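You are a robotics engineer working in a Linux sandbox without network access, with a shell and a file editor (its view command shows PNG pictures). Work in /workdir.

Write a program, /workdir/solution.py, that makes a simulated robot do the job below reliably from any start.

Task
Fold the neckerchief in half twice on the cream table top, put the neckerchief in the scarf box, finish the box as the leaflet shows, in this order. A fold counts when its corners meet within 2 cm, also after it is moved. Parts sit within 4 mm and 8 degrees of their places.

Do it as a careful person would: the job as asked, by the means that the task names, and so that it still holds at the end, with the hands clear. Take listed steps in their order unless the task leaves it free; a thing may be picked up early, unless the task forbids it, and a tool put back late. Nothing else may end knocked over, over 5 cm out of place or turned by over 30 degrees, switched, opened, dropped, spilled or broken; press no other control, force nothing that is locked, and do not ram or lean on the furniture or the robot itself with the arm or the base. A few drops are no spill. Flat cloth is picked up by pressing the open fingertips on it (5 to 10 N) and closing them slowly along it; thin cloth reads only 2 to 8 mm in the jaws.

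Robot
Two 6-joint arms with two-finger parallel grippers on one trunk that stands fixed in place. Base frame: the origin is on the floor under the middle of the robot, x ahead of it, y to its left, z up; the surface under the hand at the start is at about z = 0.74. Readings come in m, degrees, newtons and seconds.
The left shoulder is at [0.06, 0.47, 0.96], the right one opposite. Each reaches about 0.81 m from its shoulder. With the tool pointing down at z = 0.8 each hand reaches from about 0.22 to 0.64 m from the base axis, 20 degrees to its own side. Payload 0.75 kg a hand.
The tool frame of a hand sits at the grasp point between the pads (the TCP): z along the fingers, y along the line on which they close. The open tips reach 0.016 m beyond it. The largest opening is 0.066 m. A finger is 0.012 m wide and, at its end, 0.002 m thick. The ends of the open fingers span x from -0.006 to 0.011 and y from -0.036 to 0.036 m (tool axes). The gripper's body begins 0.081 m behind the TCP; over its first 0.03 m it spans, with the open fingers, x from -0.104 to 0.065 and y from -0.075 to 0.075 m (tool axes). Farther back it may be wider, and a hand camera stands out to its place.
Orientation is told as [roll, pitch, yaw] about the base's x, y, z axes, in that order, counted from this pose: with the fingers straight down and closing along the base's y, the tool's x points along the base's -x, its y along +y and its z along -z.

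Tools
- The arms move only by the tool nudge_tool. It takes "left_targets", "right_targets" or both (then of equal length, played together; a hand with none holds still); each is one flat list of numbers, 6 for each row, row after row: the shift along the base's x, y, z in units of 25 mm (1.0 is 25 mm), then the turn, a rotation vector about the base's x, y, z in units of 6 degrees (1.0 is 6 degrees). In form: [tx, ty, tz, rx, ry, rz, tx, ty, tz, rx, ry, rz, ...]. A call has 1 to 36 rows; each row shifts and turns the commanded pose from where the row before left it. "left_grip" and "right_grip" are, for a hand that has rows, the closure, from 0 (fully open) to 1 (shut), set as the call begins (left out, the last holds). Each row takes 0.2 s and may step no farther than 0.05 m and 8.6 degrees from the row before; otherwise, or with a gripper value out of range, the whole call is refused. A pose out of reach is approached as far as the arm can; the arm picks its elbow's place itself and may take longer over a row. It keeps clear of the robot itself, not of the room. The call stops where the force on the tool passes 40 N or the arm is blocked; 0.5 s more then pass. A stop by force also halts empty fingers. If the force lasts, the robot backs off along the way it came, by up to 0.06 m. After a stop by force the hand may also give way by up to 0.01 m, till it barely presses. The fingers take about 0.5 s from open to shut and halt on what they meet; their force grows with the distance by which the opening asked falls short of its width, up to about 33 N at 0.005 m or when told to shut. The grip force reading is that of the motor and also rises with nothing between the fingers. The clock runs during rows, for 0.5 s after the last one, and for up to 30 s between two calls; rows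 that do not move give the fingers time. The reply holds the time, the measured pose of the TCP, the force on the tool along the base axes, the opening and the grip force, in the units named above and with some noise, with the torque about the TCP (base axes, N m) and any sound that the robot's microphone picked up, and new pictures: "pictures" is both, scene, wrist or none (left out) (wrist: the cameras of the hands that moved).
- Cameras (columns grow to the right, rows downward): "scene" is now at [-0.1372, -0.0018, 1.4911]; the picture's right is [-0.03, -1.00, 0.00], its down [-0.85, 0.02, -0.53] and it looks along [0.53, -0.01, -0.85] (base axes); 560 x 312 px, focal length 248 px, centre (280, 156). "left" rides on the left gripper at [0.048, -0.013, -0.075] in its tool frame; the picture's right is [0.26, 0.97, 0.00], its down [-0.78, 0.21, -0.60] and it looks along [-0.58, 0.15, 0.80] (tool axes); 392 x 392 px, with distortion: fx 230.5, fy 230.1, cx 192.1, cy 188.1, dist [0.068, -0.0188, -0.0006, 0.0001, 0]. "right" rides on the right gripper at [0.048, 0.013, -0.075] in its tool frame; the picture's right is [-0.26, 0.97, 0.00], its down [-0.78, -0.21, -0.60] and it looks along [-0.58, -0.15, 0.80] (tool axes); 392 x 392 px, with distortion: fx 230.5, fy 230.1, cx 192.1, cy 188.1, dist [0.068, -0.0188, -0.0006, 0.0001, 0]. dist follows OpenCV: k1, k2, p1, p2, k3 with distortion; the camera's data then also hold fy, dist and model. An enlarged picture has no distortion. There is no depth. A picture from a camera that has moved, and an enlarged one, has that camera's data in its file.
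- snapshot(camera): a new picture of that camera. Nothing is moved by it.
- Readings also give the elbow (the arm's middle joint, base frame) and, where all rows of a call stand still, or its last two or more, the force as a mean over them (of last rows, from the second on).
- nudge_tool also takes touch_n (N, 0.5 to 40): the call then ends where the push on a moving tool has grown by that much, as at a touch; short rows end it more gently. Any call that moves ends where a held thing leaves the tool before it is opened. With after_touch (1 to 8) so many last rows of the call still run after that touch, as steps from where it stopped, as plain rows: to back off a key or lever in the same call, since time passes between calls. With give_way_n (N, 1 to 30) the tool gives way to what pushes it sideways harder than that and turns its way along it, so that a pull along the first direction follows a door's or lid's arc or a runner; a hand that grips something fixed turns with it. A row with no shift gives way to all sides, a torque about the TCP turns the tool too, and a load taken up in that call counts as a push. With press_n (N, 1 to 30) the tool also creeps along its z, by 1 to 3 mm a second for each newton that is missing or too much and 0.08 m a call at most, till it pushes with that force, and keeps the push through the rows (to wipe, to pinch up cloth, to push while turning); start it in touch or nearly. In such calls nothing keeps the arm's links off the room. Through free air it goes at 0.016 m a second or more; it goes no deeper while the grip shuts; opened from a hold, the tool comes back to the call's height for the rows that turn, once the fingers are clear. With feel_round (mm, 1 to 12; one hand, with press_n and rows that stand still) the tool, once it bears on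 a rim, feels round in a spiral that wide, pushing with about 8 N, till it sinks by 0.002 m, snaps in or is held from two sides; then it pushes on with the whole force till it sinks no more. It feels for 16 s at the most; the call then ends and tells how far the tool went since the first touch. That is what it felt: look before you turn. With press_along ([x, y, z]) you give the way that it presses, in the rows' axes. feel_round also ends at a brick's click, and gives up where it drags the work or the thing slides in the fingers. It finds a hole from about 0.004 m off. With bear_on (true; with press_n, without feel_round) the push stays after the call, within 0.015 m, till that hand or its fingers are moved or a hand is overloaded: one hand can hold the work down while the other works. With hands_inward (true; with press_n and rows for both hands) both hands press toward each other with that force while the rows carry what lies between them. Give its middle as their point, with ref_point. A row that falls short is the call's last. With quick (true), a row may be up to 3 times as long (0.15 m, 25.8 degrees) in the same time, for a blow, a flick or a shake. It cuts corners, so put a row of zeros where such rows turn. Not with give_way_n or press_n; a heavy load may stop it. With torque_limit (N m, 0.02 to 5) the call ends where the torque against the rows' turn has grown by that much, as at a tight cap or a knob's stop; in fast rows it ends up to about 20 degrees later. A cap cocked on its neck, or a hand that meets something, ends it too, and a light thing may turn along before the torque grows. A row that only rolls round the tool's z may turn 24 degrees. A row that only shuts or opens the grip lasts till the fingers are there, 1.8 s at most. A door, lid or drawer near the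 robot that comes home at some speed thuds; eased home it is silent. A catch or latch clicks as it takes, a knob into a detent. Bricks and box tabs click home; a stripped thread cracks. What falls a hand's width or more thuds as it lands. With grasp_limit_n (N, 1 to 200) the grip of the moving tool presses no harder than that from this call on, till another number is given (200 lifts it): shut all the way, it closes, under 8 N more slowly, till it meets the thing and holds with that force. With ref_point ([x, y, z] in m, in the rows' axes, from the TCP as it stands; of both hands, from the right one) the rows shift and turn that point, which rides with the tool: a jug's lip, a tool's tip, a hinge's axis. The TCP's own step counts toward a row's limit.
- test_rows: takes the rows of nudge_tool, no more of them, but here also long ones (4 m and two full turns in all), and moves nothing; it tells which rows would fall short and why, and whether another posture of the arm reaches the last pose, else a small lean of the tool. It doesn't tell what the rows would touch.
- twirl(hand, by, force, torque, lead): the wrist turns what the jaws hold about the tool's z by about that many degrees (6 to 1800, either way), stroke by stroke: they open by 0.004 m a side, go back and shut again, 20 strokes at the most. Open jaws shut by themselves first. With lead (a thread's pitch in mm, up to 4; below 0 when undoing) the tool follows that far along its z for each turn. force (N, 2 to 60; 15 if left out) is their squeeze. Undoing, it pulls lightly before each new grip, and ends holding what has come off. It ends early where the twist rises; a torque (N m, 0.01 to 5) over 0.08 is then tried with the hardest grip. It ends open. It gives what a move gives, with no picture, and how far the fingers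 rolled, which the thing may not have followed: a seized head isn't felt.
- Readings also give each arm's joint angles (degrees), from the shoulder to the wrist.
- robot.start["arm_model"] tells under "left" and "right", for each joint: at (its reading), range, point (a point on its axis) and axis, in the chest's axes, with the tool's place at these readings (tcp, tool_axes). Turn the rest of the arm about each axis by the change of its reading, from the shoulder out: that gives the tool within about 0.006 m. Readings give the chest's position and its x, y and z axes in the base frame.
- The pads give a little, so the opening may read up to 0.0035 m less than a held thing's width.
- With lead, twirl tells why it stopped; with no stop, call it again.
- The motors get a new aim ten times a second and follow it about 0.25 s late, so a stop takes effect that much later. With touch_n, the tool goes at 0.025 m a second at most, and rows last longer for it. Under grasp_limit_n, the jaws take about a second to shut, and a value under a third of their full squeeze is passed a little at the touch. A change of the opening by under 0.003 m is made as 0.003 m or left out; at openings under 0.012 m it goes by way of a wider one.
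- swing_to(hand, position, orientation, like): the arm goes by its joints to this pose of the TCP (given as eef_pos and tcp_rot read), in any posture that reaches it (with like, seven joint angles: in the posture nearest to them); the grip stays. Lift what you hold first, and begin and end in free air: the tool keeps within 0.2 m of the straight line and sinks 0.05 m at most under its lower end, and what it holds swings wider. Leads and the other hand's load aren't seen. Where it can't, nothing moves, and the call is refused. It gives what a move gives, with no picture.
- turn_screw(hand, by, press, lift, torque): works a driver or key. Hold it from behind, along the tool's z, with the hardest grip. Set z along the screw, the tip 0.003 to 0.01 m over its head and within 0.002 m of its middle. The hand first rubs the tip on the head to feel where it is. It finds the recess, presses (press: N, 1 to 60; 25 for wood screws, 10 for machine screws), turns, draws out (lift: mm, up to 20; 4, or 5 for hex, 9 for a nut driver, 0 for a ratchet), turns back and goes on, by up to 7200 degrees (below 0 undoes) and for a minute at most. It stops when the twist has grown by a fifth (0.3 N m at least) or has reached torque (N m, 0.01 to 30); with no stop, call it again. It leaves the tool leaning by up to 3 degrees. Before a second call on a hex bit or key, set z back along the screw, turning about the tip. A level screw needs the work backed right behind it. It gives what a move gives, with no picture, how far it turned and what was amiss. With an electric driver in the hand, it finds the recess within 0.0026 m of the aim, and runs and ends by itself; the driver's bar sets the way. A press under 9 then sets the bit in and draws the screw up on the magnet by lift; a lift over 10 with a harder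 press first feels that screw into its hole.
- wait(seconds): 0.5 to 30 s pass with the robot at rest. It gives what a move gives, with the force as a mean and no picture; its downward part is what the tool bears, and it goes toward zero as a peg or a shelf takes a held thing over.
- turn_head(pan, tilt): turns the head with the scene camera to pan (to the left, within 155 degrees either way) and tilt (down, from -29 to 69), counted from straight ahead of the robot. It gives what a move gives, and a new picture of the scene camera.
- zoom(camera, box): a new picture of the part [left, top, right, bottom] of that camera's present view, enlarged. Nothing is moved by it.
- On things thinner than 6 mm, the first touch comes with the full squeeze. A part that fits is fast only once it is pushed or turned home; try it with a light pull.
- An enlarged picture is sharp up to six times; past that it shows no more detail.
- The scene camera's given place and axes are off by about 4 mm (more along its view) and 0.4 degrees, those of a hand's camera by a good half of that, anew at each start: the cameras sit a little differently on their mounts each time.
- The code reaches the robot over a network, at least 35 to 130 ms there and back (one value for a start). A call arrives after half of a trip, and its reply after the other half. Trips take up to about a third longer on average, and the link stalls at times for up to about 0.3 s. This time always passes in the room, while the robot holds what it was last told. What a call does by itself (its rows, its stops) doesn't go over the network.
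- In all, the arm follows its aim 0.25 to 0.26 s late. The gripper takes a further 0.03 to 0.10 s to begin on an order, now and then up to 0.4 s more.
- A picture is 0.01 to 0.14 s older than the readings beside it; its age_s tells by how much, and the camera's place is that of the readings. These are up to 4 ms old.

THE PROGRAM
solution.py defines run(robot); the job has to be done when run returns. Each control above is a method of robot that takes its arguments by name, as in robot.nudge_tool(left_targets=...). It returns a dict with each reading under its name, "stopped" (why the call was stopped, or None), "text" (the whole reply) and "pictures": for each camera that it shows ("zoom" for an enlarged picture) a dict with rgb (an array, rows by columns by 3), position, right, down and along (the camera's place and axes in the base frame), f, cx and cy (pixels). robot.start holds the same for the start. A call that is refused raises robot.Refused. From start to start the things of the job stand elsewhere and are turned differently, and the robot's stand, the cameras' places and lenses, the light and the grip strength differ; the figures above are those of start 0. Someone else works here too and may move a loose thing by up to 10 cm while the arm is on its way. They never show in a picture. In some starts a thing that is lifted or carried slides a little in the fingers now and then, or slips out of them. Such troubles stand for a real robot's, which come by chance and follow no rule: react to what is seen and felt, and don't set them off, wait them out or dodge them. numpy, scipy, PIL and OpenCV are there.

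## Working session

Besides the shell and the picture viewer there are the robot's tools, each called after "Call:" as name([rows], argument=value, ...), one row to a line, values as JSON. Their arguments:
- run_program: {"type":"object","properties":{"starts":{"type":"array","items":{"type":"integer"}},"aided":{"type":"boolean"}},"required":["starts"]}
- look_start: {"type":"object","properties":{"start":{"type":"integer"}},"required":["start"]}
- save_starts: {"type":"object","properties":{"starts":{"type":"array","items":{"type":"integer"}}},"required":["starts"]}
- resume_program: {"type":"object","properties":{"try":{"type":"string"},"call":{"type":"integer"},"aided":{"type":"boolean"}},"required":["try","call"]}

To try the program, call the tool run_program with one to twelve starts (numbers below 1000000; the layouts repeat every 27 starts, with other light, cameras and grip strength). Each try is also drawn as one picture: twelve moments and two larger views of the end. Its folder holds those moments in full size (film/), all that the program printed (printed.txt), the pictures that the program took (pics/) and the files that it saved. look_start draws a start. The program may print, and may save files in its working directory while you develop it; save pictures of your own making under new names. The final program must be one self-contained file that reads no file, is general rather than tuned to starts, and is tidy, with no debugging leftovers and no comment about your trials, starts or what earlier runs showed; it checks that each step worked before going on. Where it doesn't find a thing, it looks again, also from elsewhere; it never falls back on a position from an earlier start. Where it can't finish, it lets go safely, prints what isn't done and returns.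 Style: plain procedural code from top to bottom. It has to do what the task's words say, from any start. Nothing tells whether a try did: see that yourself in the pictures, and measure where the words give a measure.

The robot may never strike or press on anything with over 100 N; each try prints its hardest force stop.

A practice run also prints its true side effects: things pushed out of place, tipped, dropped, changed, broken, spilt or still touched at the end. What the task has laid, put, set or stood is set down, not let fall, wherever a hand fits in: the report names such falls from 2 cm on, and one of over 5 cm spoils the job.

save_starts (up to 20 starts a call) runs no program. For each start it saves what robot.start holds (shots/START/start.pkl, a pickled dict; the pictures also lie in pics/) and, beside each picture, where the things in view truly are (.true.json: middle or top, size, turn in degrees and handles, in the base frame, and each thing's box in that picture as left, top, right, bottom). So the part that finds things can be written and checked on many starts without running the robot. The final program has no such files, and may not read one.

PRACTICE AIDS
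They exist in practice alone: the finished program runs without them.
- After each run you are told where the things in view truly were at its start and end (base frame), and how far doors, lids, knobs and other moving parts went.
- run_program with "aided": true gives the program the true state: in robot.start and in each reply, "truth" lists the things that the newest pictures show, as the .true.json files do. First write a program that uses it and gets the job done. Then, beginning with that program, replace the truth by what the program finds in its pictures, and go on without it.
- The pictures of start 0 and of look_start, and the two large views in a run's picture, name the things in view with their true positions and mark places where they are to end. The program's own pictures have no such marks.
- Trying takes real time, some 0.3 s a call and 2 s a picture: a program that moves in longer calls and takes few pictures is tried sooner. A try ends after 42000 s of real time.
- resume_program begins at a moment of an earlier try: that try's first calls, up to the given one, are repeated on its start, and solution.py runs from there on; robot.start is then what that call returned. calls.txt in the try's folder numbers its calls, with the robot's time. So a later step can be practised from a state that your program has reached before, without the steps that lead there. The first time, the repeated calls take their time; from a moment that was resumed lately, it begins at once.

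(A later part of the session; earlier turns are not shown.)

Call:
run_program(starts=[0,3,4,5,6,7,8,10,13,18,20,22], aided=true)

```text
start 0: the program ran to its end; ended at 1062 s after 723 calls; force stops 0; side effects: none; picture: runs/117_start0/film.png
truly, at the start (base frame, m): neckerchief middle [0.467, 0.0, 0.759], its own corners [[0.483, 0.082, 0.741], [0.401, -0.006, 0.741], [0.448, -0.144, 0.741], [0.556, -0.004, 0.741]], 22% lying open; scarf box top [0.359, -0.385, 0.744], turned -90.0 degrees; scarf box lid middle [0.422, 0.461, 0.766], turned -96.0 degrees; scent bottle middle [0.715, 0.154, 0.756], turned -11.0 degrees; cedar block middle [0.626, 0.424, 0.755], turned 90.0 degrees; ring case middle [0.594, 0.254, 0.755], turned 81.0 degrees; guest soap middle [0.575, -0.12, 0.754], turned 78.0 degrees; lip balm middle [0.613, -0.399, 0.754], turned -33.0 degrees; scarf box middle [0.39, -0.385, 0.76], turned -90.0 degrees
truly, at the end (base frame, m): scarf box top [0.356, -0.386, 0.744], turned -91.0 degrees; scarf box lid middle [0.386, -0.388, 0.786], turned -91.0 degrees; scarf box middle [0.387, -0.387, 0.76], turned -91.0 degrees

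start 3: the program ran to its end; ended at 1018 s after 574 calls; force stops 0; side effects: none; picture: runs/117_start3/film.png
truly, at the start (base frame, m): neckerchief middle [0.424, -0.053, 0.758], its own corners [[0.427, 0.051, 0.741], [0.36, -0.06, 0.741], [0.418, -0.197, 0.741], [0.545, -0.014, 0.743]], 24% lying open; cream table top top [0.56, 0.0, 0.74], turned -90.0 degrees; scarf box top [0.359, -0.385, 0.744], turned -90.0 degrees; scarf box lid middle [0.39, 0.458, 0.766], turned -3.0 degrees; scent bottle middle [0.447, 0.209, 0.756], turned -179.0 degrees; cedar block middle [0.602, 0.135, 0.755], turned 47.0 degrees; ring case middle [0.545, 0.248, 0.755], turned -84.0 degrees; guest soap middle [0.658, -0.32, 0.754], turned 150.0 degrees; lip balm middle [0.594, -0.331, 0.754], turned -82.0 degrees; scarf box middle [0.39, -0.385, 0.76], turned -90.0 degrees
truly, at the end (base frame, m): neckerchief middle [0.344, -0.047, 0.742], its own corners [[0.427, 0.149, 0.744], [0.429, -0.241, 0.742], [0.442, -0.247, 0.741], [0.437, 0.143, 0.751]], 52% lying open; cream table top top [0.56, 0.0, 0.74], turned -90.0 degrees; scarf box lid middle [0.39, 0.458, 0.766], turned -3.0 degrees; scent bottle middle [0.581, 0.381, 0.756], turned -179.0 degrees; guest soap middle [0.658, -0.32, 0.754], turned 150.0 degrees; scarf box middle [0.39, -0.385, 0.76], turned -90.0 degrees

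start 4: the program ran to its end; ended at 954 s after 523 calls; force stops 0; side effects: none; picture: runs/117_start4/film.png
truly, at the start (base frame, m): neckerchief middle [0.447, 0.159, 0.759], its own corners [[0.431, 0.244, 0.741], [0.391, 0.153, 0.741], [0.406, -0.017, 0.741], [0.509, 0.177, 0.741]], 27% lying open; cream table top top [0.56, 0.1, 0.74], turned -90.0 degrees; scarf box top [0.36, -0.285, 0.744], turned -90.0 degrees; scarf box lid middle [0.432, 0.501, 0.766], turned -84.0 degrees; scent bottle middle [0.682, 0.542, 0.756], turned -42.0 degrees; cedar block middle [0.743, 0.293, 0.755], turned 9.0 degrees; ring case middle [0.47, 0.294, 0.755], turned 60.0 degrees; guest soap middle [0.376, -0.054, 0.754], turned -178.0 degrees; lip balm middle [0.645, -0.189, 0.754], turned 58.0 degrees; scarf box middle [0.39, -0.285, 0.76], turned -90.0 degrees
truly, at the end (base frame, m): neckerchief middle [0.363, -0.281, 0.746], its own corners [[0.45, -0.178, 0.745], [0.447, -0.182, 0.748], [0.446, -0.186, 0.761], [0.456, -0.185, 0.745]], 26% lying open; cream table top top [0.56, 0.1, 0.74], turned -90.0 degrees; scarf box top [0.359, -0.285, 0.744], turned -90.0 degrees; scarf box lid middle [0.432, 0.501, 0.766], turned -84.0 degrees; cedar block middle [0.743, 0.293, 0.755], turned 9.0 degrees; guest soap middle [0.378, -0.478, 0.754], turned 89.0 degrees; lip balm middle [0.581, -0.46, 0.754], turned 0.0 degrees

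start 5: the program ran to its end; ended at 1131 s after 581 calls; force stops 0; side effects: none; picture: runs/117_start5/film.png
truly, at the start (base frame, m): neckerchief middle [0.438, -0.102, 0.76], its own corners [[0.411, -0.018, 0.741], [0.373, -0.146, 0.741], [0.442, -0.26, 0.741], [0.513, -0.087, 0.741]], 26% lying open; cream table top top [0.56, -0.05, 0.74], turned -90.0 degrees; scarf box top [0.359, -0.435, 0.744], turned -90.0 degrees; scarf box lid middle [0.39, 0.309, 0.766], turned -169.0 degrees; scent bottle middle [0.645, 0.379, 0.756], turned -21.0 degrees; cedar block middle [0.585, 0.284, 0.755], turned -15.0 degrees; ring case middle [0.597, 0.055, 0.755], turned 47.0 degrees; guest soap middle [0.585, -0.314, 0.754], turned -162.0 degrees; lip balm middle [0.631, -0.141, 0.754], turned -35.0 degrees; scarf box middle [0.39, -0.435, 0.76], turned -90.0 degrees
truly, at the end (base frame, m): neckerchief middle [0.358, -0.155, 0.747], its own corners [[0.244, -0.269, 0.741], [0.256, 0.066, 0.741], [0.206, -0.255, 0.755], [0.56, -0.294, 0.764]], 45% lying open; cream table top top [0.56, -0.05, 0.74], turned -90.0 degrees; scarf box top [0.359, -0.435, 0.744], turned -90.0 degrees; scarf box lid middle [0.39, 0.309, 0.766], turned -169.0 degrees; scent bottle middle [0.645, 0.379, 0.756], turned -21.0 degrees; cedar block middle [0.585, 0.284, 0.755], turned -15.0 degrees; guest soap middle [0.558, -0.632, 0.754], turned 180.0 degrees; lip balm middle [0.602, -0.534, 0.754], turned -91.0 degrees; scarf box middle [0.39, -0.435, 0.76], turned -90.0 degrees

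start 6: the program ran to its end; ended at 886 s after 555 calls; force stops 0; side effects: none; picture: runs/117_start6/film.png
truly, at the start (base frame, m): neckerchief middle [0.38, -0.123, 0.76], its own corners [[0.414, -0.033, 0.741], [0.317, -0.112, 0.741], [0.322, -0.271, 0.741], [0.467, -0.089, 0.741]], 22% lying open; cream table top top [0.56, -0.1, 0.74], turned -90.0 degrees; scarf box top [0.359, -0.485, 0.744], turned -90.0 degrees; scarf box lid middle [0.367, 0.352, 0.766], turned -171.0 degrees; scent bottle middle [0.558, 0.107, 0.756], turned -157.0 degrees; cedar block middle [0.614, -0.121, 0.755], turned -166.0 degrees; ring case middle [0.555, 0.393, 0.755], turned 146.0 degrees; guest soap middle [0.604, -0.235, 0.754], turned 100.0 degrees; lip balm middle [0.582, -0.404, 0.754], turned 137.0 degrees; scarf box middle [0.39, -0.485, 0.76], turned -90.0 degrees; leaflet middle [0.778, -0.477, 0.873], turned -95.0 degrees
truly, at the end (base frame, m): neckerchief middle [0.365, -0.48, 0.746], its own corners [[0.453, -0.379, 0.746], [0.421, -0.399, 0.764], [0.457, -0.384, 0.745], [0.453, -0.377, 0.745]], 26% lying open; scarf box top [0.354, -0.487, 0.744], turned -89.0 degrees; scarf box lid middle [0.367, 0.352, 0.766], turned -171.0 degrees; cedar block middle [0.46, -0.68, 0.755], turned 135.0 degrees; ring case middle [0.555, 0.393, 0.755], turned 146.0 degrees; guest soap middle [0.6, -0.584, 0.754], turned 90.0 degrees; lip balm middle [0.539, -0.682, 0.754], turned 45.0 degrees; scarf box middle [0.385, -0.487, 0.76], turned -89.0 degrees

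start 7: the program ran to its end; ended at 1082 s after 630 calls; force stops 0; side effects: none; picture: runs/117_start7/film.png
truly, at the start (base frame, m): neckerchief middle [0.444, -0.026, 0.758], its own corners [[0.457, 0.071, 0.741], [0.377, -0.013, 0.741], [0.404, -0.171, 0.741], [0.536, -0.028, 0.741]], 26% lying open; cream table top top [0.56, 0.0, 0.74], turned -90.0 degrees; scarf box top [0.359, -0.385, 0.744], turned -90.0 degrees; scarf box lid middle [0.383, 0.35, 0.766], turned -87.0 degrees; scent bottle middle [0.638, 0.102, 0.756], turned -154.0 degrees; cedar block middle [0.718, 0.218, 0.755], turned -161.0 degrees; ring case middle [0.487, 0.581, 0.755], turned 26.0 degrees; guest soap middle [0.547, -0.199, 0.754], turned -62.0 degrees; lip balm middle [0.581, -0.369, 0.754], turned -113.0 degrees; scarf box middle [0.39, -0.385, 0.76], turned -90.0 degrees
truly, at the end (base frame, m): neckerchief middle [0.363, -0.052, 0.743], its own corners [[0.475, 0.12, 0.742], [0.465, -0.227, 0.741], [0.451, -0.232, 0.741], [0.468, 0.113, 0.744]], 48% lying open; cream table top top [0.56, 0.0, 0.74], turned -90.0 degrees; scarf box top [0.359, -0.385, 0.744], turned -90.0 degrees; scarf box lid middle [0.383, 0.35, 0.766], turned -87.0 degrees; lip balm middle [0.65, -0.351, 0.754], turned -108.0 degrees; scarf box middle [0.39, -0.385, 0.76], turned -90.0 degrees

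start 8: the program ran to its end; ended at 1009 s after 564 calls; force stops 0; side effects: none; picture: runs/117_start8/film.png
truly, at the start (base frame, m): neckerchief middle [0.487, -0.034, 0.759], its own corners [[0.471, 0.055, 0.741], [0.434, -0.062, 0.741], [0.464, -0.208, 0.741], [0.537, 0.018, 0.741]], 23% lying open; scarf box top [0.359, -0.385, 0.744], turned -90.0 degrees; scarf box lid middle [0.419, 0.438, 0.766], turned -28.0 degrees; scent bottle middle [0.529, 0.194, 0.756], turned -71.0 degrees; cedar block middle [0.693, 0.355, 0.755], turned -64.0 degrees; ring case middle [0.338, 0.018, 0.755], turned 37.0 degrees; guest soap middle [0.572, -0.153, 0.754], turned 88.0 degrees; lip balm middle [0.665, -0.444, 0.754], turned -176.0 degrees; folded shorts middle [0.339, 1.111, 0.78], turned -90.0 degrees; folded shorts middle [0.34, 1.118, 0.764], turned -89.0 degrees; folded shorts middle [0.347, 1.118, 0.748], turned -91.0 degrees
truly, at the end (base frame, m): neckerchief middle [0.367, -0.035, 0.743], its own corners [[0.48, -0.203, 0.746], [0.465, -0.196, 0.747], [0.446, 0.129, 0.742], [0.451, 0.155, 0.741]], 48% lying open; cream table top top [0.56, 0.0, 0.74], turned -90.0 degrees; scarf box top [0.359, -0.385, 0.744], turned -90.0 degrees; scarf box lid middle [0.419, 0.438, 0.766], turned -28.0 degrees; scent bottle middle [0.581, 0.342, 0.756], turned 0.0 degrees; cedar block middle [0.693, 0.355, 0.755], turned -64.0 degrees; ring case middle [0.281, -0.578, 0.755], turned -45.0 degrees; scarf box middle [0.39, -0.385, 0.76], turned -90.0 degrees

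start 10: the program ran to its end; ended at 1078 s after 551 calls; force stops 0; side effects: none; picture: runs/117_start10/film.png
truly, at the start (base frame, m): neckerchief middle [0.465, -0.005, 0.759], its own corners [[0.455, 0.096, 0.743], [0.433, -0.023, 0.741], [0.43, -0.161, 0.741], [0.523, 0.036, 0.741]], 20% lying open; cream table top top [0.56, 0.0, 0.74], turned -90.0 degrees; scarf box top [0.359, -0.385, 0.744], turned -90.0 degrees; scarf box lid middle [0.391, 0.389, 0.766], turned -164.0 degrees; scent bottle middle [0.715, 0.411, 0.756], turned -50.0 degrees; cedar block middle [0.685, 0.248, 0.755], turned -23.0 degrees; ring case middle [0.621, 0.147, 0.755], turned -89.0 degrees; guest soap middle [0.379, -0.186, 0.754], turned 82.0 degrees; lip balm middle [0.536, -0.215, 0.754], turned -15.0 degrees; scarf box middle [0.39, -0.385, 0.76], turned -90.0 degrees
truly, at the end (base frame, m): neckerchief middle [0.407, -0.018, 0.744], its own corners [[0.61, 0.169, 0.741], [0.269, 0.145, 0.741], [0.23, -0.176, 0.741], [0.562, -0.172, 0.759]], 82% lying open; cream table top top [0.56, 0.0, 0.74], turned -90.0 degrees; scarf box top [0.359, -0.385, 0.744], turned -90.0 degrees; scarf box lid middle [0.391, 0.389, 0.766], turned -164.0 degrees; guest soap middle [0.416, -0.581, 0.754], turned 0.0 degrees; scarf box middle [0.39, -0.385, 0.76], turned -90.0 degrees

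start 13: the program ran to its end; ended at 1172 s after 807 calls; force stops 0; side effects: none; picture: runs/117_start13/film.png
truly, at the start (base frame, m): neckerchief middle [0.429, -0.045, 0.761], its own corners [[0.396, 0.051, 0.743], [0.371, -0.072, 0.741], [0.393, -0.217, 0.741], [0.496, 0.019, 0.741]], 25% lying open; cream table top top [0.56, 0.0, 0.74], turned -90.0 degrees; scarf box top [0.359, -0.385, 0.744], turned -90.0 degrees; scarf box lid middle [0.471, 0.403, 0.766], turned -98.0 degrees; scent bottle middle [0.361, 0.185, 0.756], turned 153.0 degrees; cedar block middle [0.394, 0.126, 0.755], turned -3.0 degrees; ring case middle [0.579, 0.199, 0.755], turned -97.0 degrees; guest soap middle [0.64, -0.4, 0.754], turned 27.0 degrees; lip balm middle [0.649, -0.265, 0.754], turned 75.0 degrees; scarf box middle [0.39, -0.385, 0.76], turned -90.0 degrees
truly, at the end (base frame, m): neckerchief middle [0.37, -0.381, 0.746], its own corners [[0.461, -0.288, 0.752], [0.459, -0.284, 0.749], [0.46, -0.28, 0.747], [0.462, -0.284, 0.745]], 26% lying open; scarf box top [0.362, -0.386, 0.744], turned -90.0 degrees; scarf box lid middle [0.392, -0.387, 0.786], turned -90.0 degrees; scent bottle middle [0.517, -0.296, 0.76], turned 90.0 degrees; cedar block middle [0.516, -0.344, 0.759], turned -90.0 degrees; ring case middle [0.516, -0.388, 0.759], turned 180.0 degrees; scarf box middle [0.393, -0.387, 0.76], turned -90.0 degrees

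start 18: the program ran to its end; ended at 1037 s after 615 calls; force stops 0; side effects: none; picture: runs/117_start18/film.png
truly, at the start (base frame, m): neckerchief middle [0.471, -0.042, 0.758], its own corners [[0.478, 0.056, 0.741], [0.405, -0.046, 0.741], [0.439, -0.206, 0.741], [0.542, -0.008, 0.741]], 24% lying open; cream table top top [0.56, 0.0, 0.74], turned -90.0 degrees; scarf box top [0.36, -0.385, 0.744], turned -90.0 degrees; scarf box lid middle [0.431, 0.394, 0.766], turned -2.0 degrees; scent bottle middle [0.578, 0.115, 0.756], turned -119.0 degrees; cedar block middle [0.606, 0.22, 0.755], turned 110.0 degrees; ring case middle [0.509, 0.141, 0.755], turned 101.0 degrees; guest soap middle [0.638, -0.108, 0.754], turned 163.0 degrees; lip balm middle [0.578, -0.399, 0.754], turned 159.0 degrees; scarf box middle [0.39, -0.385, 0.76], turned -90.0 degrees
truly, at the end (base frame, m): neckerchief middle [0.37, -0.014, 0.745], its own corners [[0.478, 0.051, 0.741], [0.464, 0.079, 0.745], [0.473, 0.083, 0.742], [0.477, 0.045, 0.744]], 25% lying open; cream table top top [0.56, 0.0, 0.74], turned -90.0 degrees; scarf box top [0.36, -0.385, 0.744], turned -90.0 degrees; scarf box lid middle [0.431, 0.394, 0.766], turned -2.0 degrees; scent bottle middle [0.625, 0.323, 0.756], turned -90.0 degrees; ring case middle [0.62, 0.403, 0.755], turned -179.0 degrees; scarf box middle [0.39, -0.385, 0.76], turned -90.0 degrees

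start 20: the program ran to its end; ended at 998 s after 566 calls; force stops 0; side effects: none; picture: runs/117_start20/film.png
truly, at the start (base frame, m): neckerchief middle [0.428, 0.032, 0.76], its own corners [[0.415, 0.115, 0.743], [0.373, 0.008, 0.741], [0.386, -0.129, 0.741], [0.496, 0.055, 0.741]], 27% lying open; cream table top top [0.56, 0.1, 0.74], turned -90.0 degrees; scarf box top [0.359, -0.285, 0.744], turned -90.0 degrees; scarf box lid middle [0.421, 0.566, 0.766], turned -165.0 degrees; scent bottle middle [0.587, 0.306, 0.756], turned 173.0 degrees; cedar block middle [0.67, 0.2, 0.755], turned 121.0 degrees; ring case middle [0.598, 0.201, 0.755], turned 86.0 degrees; guest soap middle [0.607, -0.321, 0.754], turned 163.0 degrees; lip balm middle [0.608, -0.086, 0.754], turned 79.0 degrees; scarf box middle [0.39, -0.285, 0.76], turned -90.0 degrees; leaflet middle [0.798, -0.207, 0.873], turned -89.0 degrees
truly, at the end (base frame, m): neckerchief middle [0.36, -0.289, 0.746], its own corners [[0.447, -0.185, 0.746], [0.433, -0.203, 0.749], [0.45, -0.193, 0.745], [0.449, -0.188, 0.746]], 26% lying open; cream table top top [0.56, 0.1, 0.74], turned -90.0 degrees; scarf box top [0.359, -0.285, 0.744], turned -90.0 degrees; scarf box lid middle [0.421, 0.566, 0.766], turned -165.0 degrees; guest soap middle [0.578, -0.459, 0.754], turned -179.0 degrees; lip balm middle [0.5, -0.479, 0.754], turned 91.0 degrees

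start 22: the program ran to its end; ended at 885 s after 522 calls; force stops 0; side effects: none; picture: runs/117_start22/film.png
truly, at the start (base frame, m): neckerchief middle [0.452, -0.043, 0.756], its own corners [[0.425, 0.042, 0.741], [0.391, -0.075, 0.741], [0.434, -0.214, 0.741], [0.528, 0.0, 0.741]], 26% lying open; scarf box top [0.359, -0.385, 0.744], turned -90.0 degrees; scarf box lid middle [0.41, 0.323, 0.766], turned -3.0 degrees; scent bottle middle [0.718, 0.55, 0.756], turned -113.0 degrees; cedar block middle [0.582, 0.174, 0.755], turned -123.0 degrees; ring case middle [0.59, 0.348, 0.755], turned -114.0 degrees; guest soap middle [0.625, -0.237, 0.754], turned 62.0 degrees; lip balm middle [0.631, -0.02, 0.754], turned -118.0 degrees; scarf box middle [0.39, -0.385, 0.76], turned -90.0 degrees
truly, at the end (base frame, m): neckerchief middle [0.365, -0.387, 0.747], its own corners [[0.451, -0.293, 0.747], [0.452, -0.29, 0.746], [0.46, -0.293, 0.746], [0.464, -0.293, 0.745]], 26% lying open; cream table top top [0.56, 0.0, 0.74], turned -90.0 degrees; scarf box top [0.359, -0.385, 0.744], turned -90.0 degrees; scarf box lid middle [0.41, 0.323, 0.766], turned -3.0 degrees; ring case middle [0.59, 0.348, 0.755], turned -114.0 degrees; guest soap middle [0.585, -0.561, 0.754], turned 1.0 degrees; lip balm middle [0.631, -0.02, 0.754], turned -118.0 degrees; scarf box middle [0.39, -0.385, 0.76], turned -90.0 degrees
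```

```bash
cd /workdir; python3 tmp/us.py 117 | cut -c1-700
```

```text
117_start0 n0/0 
   220 #141 FROM_HEAP rb w28 ~ ~ lC w22 PC ~ rC w20 t299 <l K+1 D+1 x0> L n4/49 
   374 #221 FIRST_FOLD w20/22 laidA[9/20] n2/21 S[9/20/397] ONCE[7,0,9] ONCE[8,5,11] 
   419 #248 SECOND_FOLD s6[1,2] s8[0,0] laidB[20] n1/9 S[5/6/20] TWICE[13,-3,-5,9] 
   522 #310 BOX_SQUARE sc42 IN[11,-3]7 IN[11,2]9 BOXED[22] DONE:fold_into_box DONE:pack_gifts END[22] DONE:close_box
117_start3 n0/0 
   233 #144 FROM_HEAP rb w22 ~ ~ ~ ~ lC w53 ~ ~ lC w22 PC ~ rC w22 t294 <l K+1 D+1 x0> L n4/49 
   486 #259 FIRST_FOLD w22/22 laidA[17/18] n2/21 S[17/17/398] ONCE[8,-3,15] ONCE[8,4,15] 
   536 #286 SECOND_FOLD s10[-2,2] s11[0,1] laidB[35] n1/9 S[14/16/36] TWICE[14,4,-3,17] 
   639 #347 FROM_HEAP lC w28 ~ rC w22 PC ~ lC w22 t298 <r K+1 D+1 x0> L n4/48 
   772 #417 FIRST_FOLD w22/22 laidA[14/18] n2/21 S[15/18/398] ONCE[10,2,11] ONCE[5,-1,12] 
   818 #444 SECOND_FOLD s7[0,3] s9[-3,-2] s11[1,1] n2/9 S[10/16/356] 
   911 #514 BY_EDGE w22/22 len0.33 t296 n4/49 
   967 #546 FIRST_FOLD w22/22 laidA[13/14] n2/21 S[14/14/396] ONCE[6,5,5] ONCE[7,-3,11]
117_start4 n1/2 
   181 #108 FROM_HEAP lC w22 !!short ~ rb w0 ~ rb w16 PC ~ rC w22 t313 <l K+1 D+1 x0> L n2/31 
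   396 #215 BY_EDGE w22/22 len0.33 t300 n3/47 
   458 #247 FIRST_FOLD w22/22 laidA[7/15] n2/21 S[6/16/395] ONCE[-5,0,12] 
   522 #290 FROM_HEAP rC n2/21 S[6/16/395] ONCE[-5,0,12] 
   540 #298 FROM_HEAP lC w28 ~ rC ~ rC !!slip w19 PC ~ ~ lC w22 t316 <r K+1 D+1 x0> L n4/49 
   723 #382 FIRST_FOLD w22/22 laidA[12/18] n2/21 S[11/18/392] ONCE[6,2,8] ONCE[11,0,17] 
   778 #416 SECOND_FOLD s5[2,1] s4[0,4] s7[1,0] laidB[19] n1/9 S[5/11/18] TWICE[3,2,-3,-3] 
   901 #494 BOX_SQUARE sc34 IN[4,5]4 IN[4,7]3 BOXED[19] DONE:fold_into_box
117_start5 n0/0 
   173 #99 FROM_HEAP rb n0/0 
   190 #107 FROM_HEAP rb w22 ~ ~ lC w22 PC ~ rC w31 ~ rb w22 PC ~ rC w19 t287 t301 <l K-1 D+1 x0> L n3/27 
   455 #244 FROM_HEAP rC w22 ~ lC w22 PC ~ rC w22 t299 <l K+1 D+1 x0> L n4/47 
   595 #314 FIRST_FOLD w22/22 laidA[11/27] n2/21 S[11/27/397] ONCE[12,12,14] 
   641 #341 BY_EDGE w28/19 len0.33 t300 n3/45 
   699 #373 FIRST_FOLD w22/22 laidA[8/23] n2/20 S[9/22/395] ONCE[13,14,12] 
   746 #400 BY_EDGE w25/22 len0.33 t293 n1/7 
   804 #431 FROM_HEAP lb w22 ~ rC w50 ~ rC w19 PC ~ ~ ~ lb w0 ~ lC w22 PC ~ rC w22 t300 <l K+1 D+1 x0> L n1/0
117_start6 n0/0 
   224 #149 FROM_HEAP rb w0 n0/0 
   259 #173 FROM_HEAP rb w18 ~ lC w21 PC ~ ~ ~ rb w22 PC ~ rC w22 t335 <l K+1 D+1 x0> L n4/49 
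   480 #291 FIRST_FOLD w19/22 laidA[9/40] n2/21 S[9/39/398] ONCE[7,-1,7] ONCE[6,5,9] 
   542 #336 SECOND_FOLD s6[0,0] n2/18 S[11/39/352] 
   606 #374 BY_EDGE w19/22 len0.33 t304 n4/49 
   672 #417 FIRST_FOLD w22/22 laidA[10/44] n2/21 S[10/44/397] ONCE[3,-2,6] ONCE[2,0,6] 
   718 #446 SECOND_FOLD s11[-4,0] s17[1,2] laidB[45] n1/9 S[4/6/43] TWICE[4,-1,-5,4] 
   833 #524 BOX_SQUARE sc46 IN[3,-4]3 IN[3,-2]2 BOXED[43] DONE:fold_into_box
117_start7 !!slip n0/0 
   243 #138 FROM_HEAP rb w83 n0/0 
   282 #161 FROM_HEAP rb w21 ~ ~ lC w21 PC ~ rC w21 t335 <l K+1 D+1 x0> L n3/48 
   437 #238 FIRST_FOLD w18/21 laidA[14/15] n2/21 S[14/16/392] ONCE[10,1,17] ONCE[6,4,19] 
   485 #265 SECOND_FOLD s8[1,3] s10[-2,0] s13[0,1] n2/20 S[6/18/361] 
   596 #351 BY_EDGE w31/23 len0.33 t296 n2/16 
   658 #390 BY_EDGE w31/21 len0.33 t283 n2/10 
   716 #419 FROM_HEAP rC w23 ~ lb w21 PC ~ lC w21 t299 <r K+1 D+1 x0> L n3/41 
   860 #489 BY_EDGE w21/21 len0.33 t301 n4/49 
   933 #534 FIRST_FOLD w21/23 laidA[14/15] n2/21 S[13/14/399] ONCE[3,-2,7] ONCE[4,9,11] 
   992 #568 SECOND_FOLD s11[-4,3] s13[2,-1] n2/19 S[10/15/353]
117_start8 
   185 #113 FETCH_CLOTH w24 n0/0 
   225 #136 FROM_HEAP rb w30 n0/0 S[38/47/143] 
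   262 #158 FROM_HEAP rb w135 n0/0 
   302 #181 FROM_HEAP rb w21 ~ lC w21 PC ~ rC w27 ~ rb w24 PC ~ rC w21 t298 <l K+1 D+1 x0> L n3/45 
   544 #305 FIRST_FOLD w21/24 laidA[15/17] n2/21 S[15/17/398] ONCE[6,-1,7] ONCE[9,-1,14] 
   602 #339 SECOND_FOLD s5[1,1] laidB[28] n1/9 S[7/15/28] TWICE[8,3,-1,26] 
   698 #391 FROM_HEAP lC w18 ~ rb w21 PC ~ rC w21 t300 <l K+1 D+1 x0> L n3/48 
   840 #461 FIRST_FOLD w21/21 laidA[17/36] n2/21 S[18/35/401] ONCE[13,7,17] ONCE[12,-3,22] 
   887 #488 SECOND_FOLD s13[-2,3] s15[0,-1] n2/9 S[12/31/357] 
   967 #541 BY_EDGE w24/123 n1/20 S[17/26/359]
117_start10 n1/2 
   221 #130 FROM_HEAP rC w112 n1/0 
   262 #153 FROM_HEAP rb w24 ~ ~ ~ ~ lb w31 ~ lC w20 PC ~ rC w20 t320 <l K+1 D+1 x0> L n3/38 
   506 #266 FIRST_FOLD w20/20 laidA[13/26] n2/21 S[13/27/395] ONCE[10,0,18] ONCE[4,0,9] 
   554 #293 SECOND_FOLD s7[1,1] laidB[36] n1/8 S[6/23/36] TWICE[12,-2,1,11] 
   658 #352 BOX_SQUARE sc51 IN[21,3]3 IN[19,2]1 
   709 #379 FETCH_CLOTH w20 n2/4 TWICE[-2,13,45,-95] 
   756 #403 FROM_HEAP rC n2/4 TWICE[-2,13,45,-95] 
   774 #411 FROM_HEAP rb w122 n2/4 TWICE[-2,12,48,-103] 
   822 #434 FROM_HEAP rb w24 ~ ~ ~ ~ lb w17 PC ~ rC w20 PC ~ ~ lC w20 t319 <r K+1 D+1 x0> L n1/28
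117_start13 n1/3 
   248 #168 FROM_HEAP rC w23 ~ lb w23 PC ~ lC !!short w20 t299 <r K+1 D+1 x0> L n3/37 
   385 #240 BY_EDGE w23/23 len0.33 t297 n4/49 
   445 #272 FIRST_FOLD w20/23 laidA[8/16] n2/21 S[8/16/399] ONCE[5,6,9] ONCE[5,-2,8] 
   497 #308 SECOND_FOLD s7[-2,-2] s8[-1,1] laidB[11] n1/9 S[3/5/11] TWICE[-3,6,6,-7] 
   606 #378 BOX_SQUARE sc36 IN[-2,4]2 IN[-3,6]1 BOXED[7] DONE:fold_into_box DONE:pack_gifts END[9] DONE:close_box
117_start18 n0/0 
   288 #193 FROM_HEAP rb w20 ~ ~ ~ ~ lb w20 PC ~ lC w24 PC ~ rC w24 t318 <l K+1 D+1 x0> L n2/24 
   518 #305 FROM_HEAP rC w24 ~ lC w20 PC ~ lC w51 ~ lb w20 PC ~ lC !!short w24 t291 t301 <r K-1 D+1 x0> L n2/25 
   769 #431 BY_EDGE w24/20 len0.33 t297 n3/39 
   826 #464 FIRST_FOLD w20/20 laidA[14/14] n2/21 S[13/14/396] ONCE[12,-1,14] ONCE[4,7,11] 
   905 #525 SECOND_FOLD s15[-3,3] s14[-3,-2] s15[0,-2] laidB[39] n1/6 S[7/10/38] TWICE[6,4,-7,6]
117_start20 n1/1 
   260 #163 FROM_HEAP rC w21 ~ lC w21 PC ~ lC w21 t294 <r K+1 D+1 x0> L n3/45 
   402 #239 BY_EDGE w24/21 len0.33 t301 n4/49 
   468 #277 FIRST_FOLD w21/21 laidA[9/16] n2/18 S[9/15/395] 
   514 #304 BY_EDGE w24/27 len0.33 t301 n2/16 
   570 #335 FROM_HEAP rb w21 ~ lC w24 PC ~ rC w27 ~ rC w21 PC ~ lC w24 t298 <r K+1 D+1 x0> L n4/48 
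   794 #443 FIRST_FOLD w21/21 laidA[15/31] n2/21 S[14/31/395] ONCE[6,-2,13] ONCE[8,2,13] 
   856 #486 SECOND_FOLD s5[1,-2] laidB[26] n1/9 S[2/9/26] TWICE[-1,7,1,-5] 
   948 #537 BOX_SQUARE sc39 IN[0,7]2 IN[0,7]2 BOXED[23] DONE:fold_into_box
117_start22 n1/0 
   134 #97 FROM_HEAP rC w22 ~ lb w56 ~ lb w22 PC ~ lC !!short w22 t334 <r K+1 D+1 x0> L n3/43 
   352 #219 BY_EDGE w22/22 len0.33 t299 n2/42 
   435 #252 FROM_HEAP rC w22 ~ lb w22 PC ~ lC w22 t335 <r K+1 D+1 x1> L n4/49 
   581 #351 FIRST_FOLD w19/22 laidA[9/13] n2/21 S[10/14/396] ONCE[6,3,14] ONCE[5,-1,14] 
   672 #408 SECOND_FOLD s8[-1,2] laidB[14] n1/9 S[2/3/13] TWICE[0,-1,2,15] 
   794 #480 BOX_SQUARE sc34 IN[8,-1]2 IN[6,1]1 BOXED[13] DONE:fold_into_box
```

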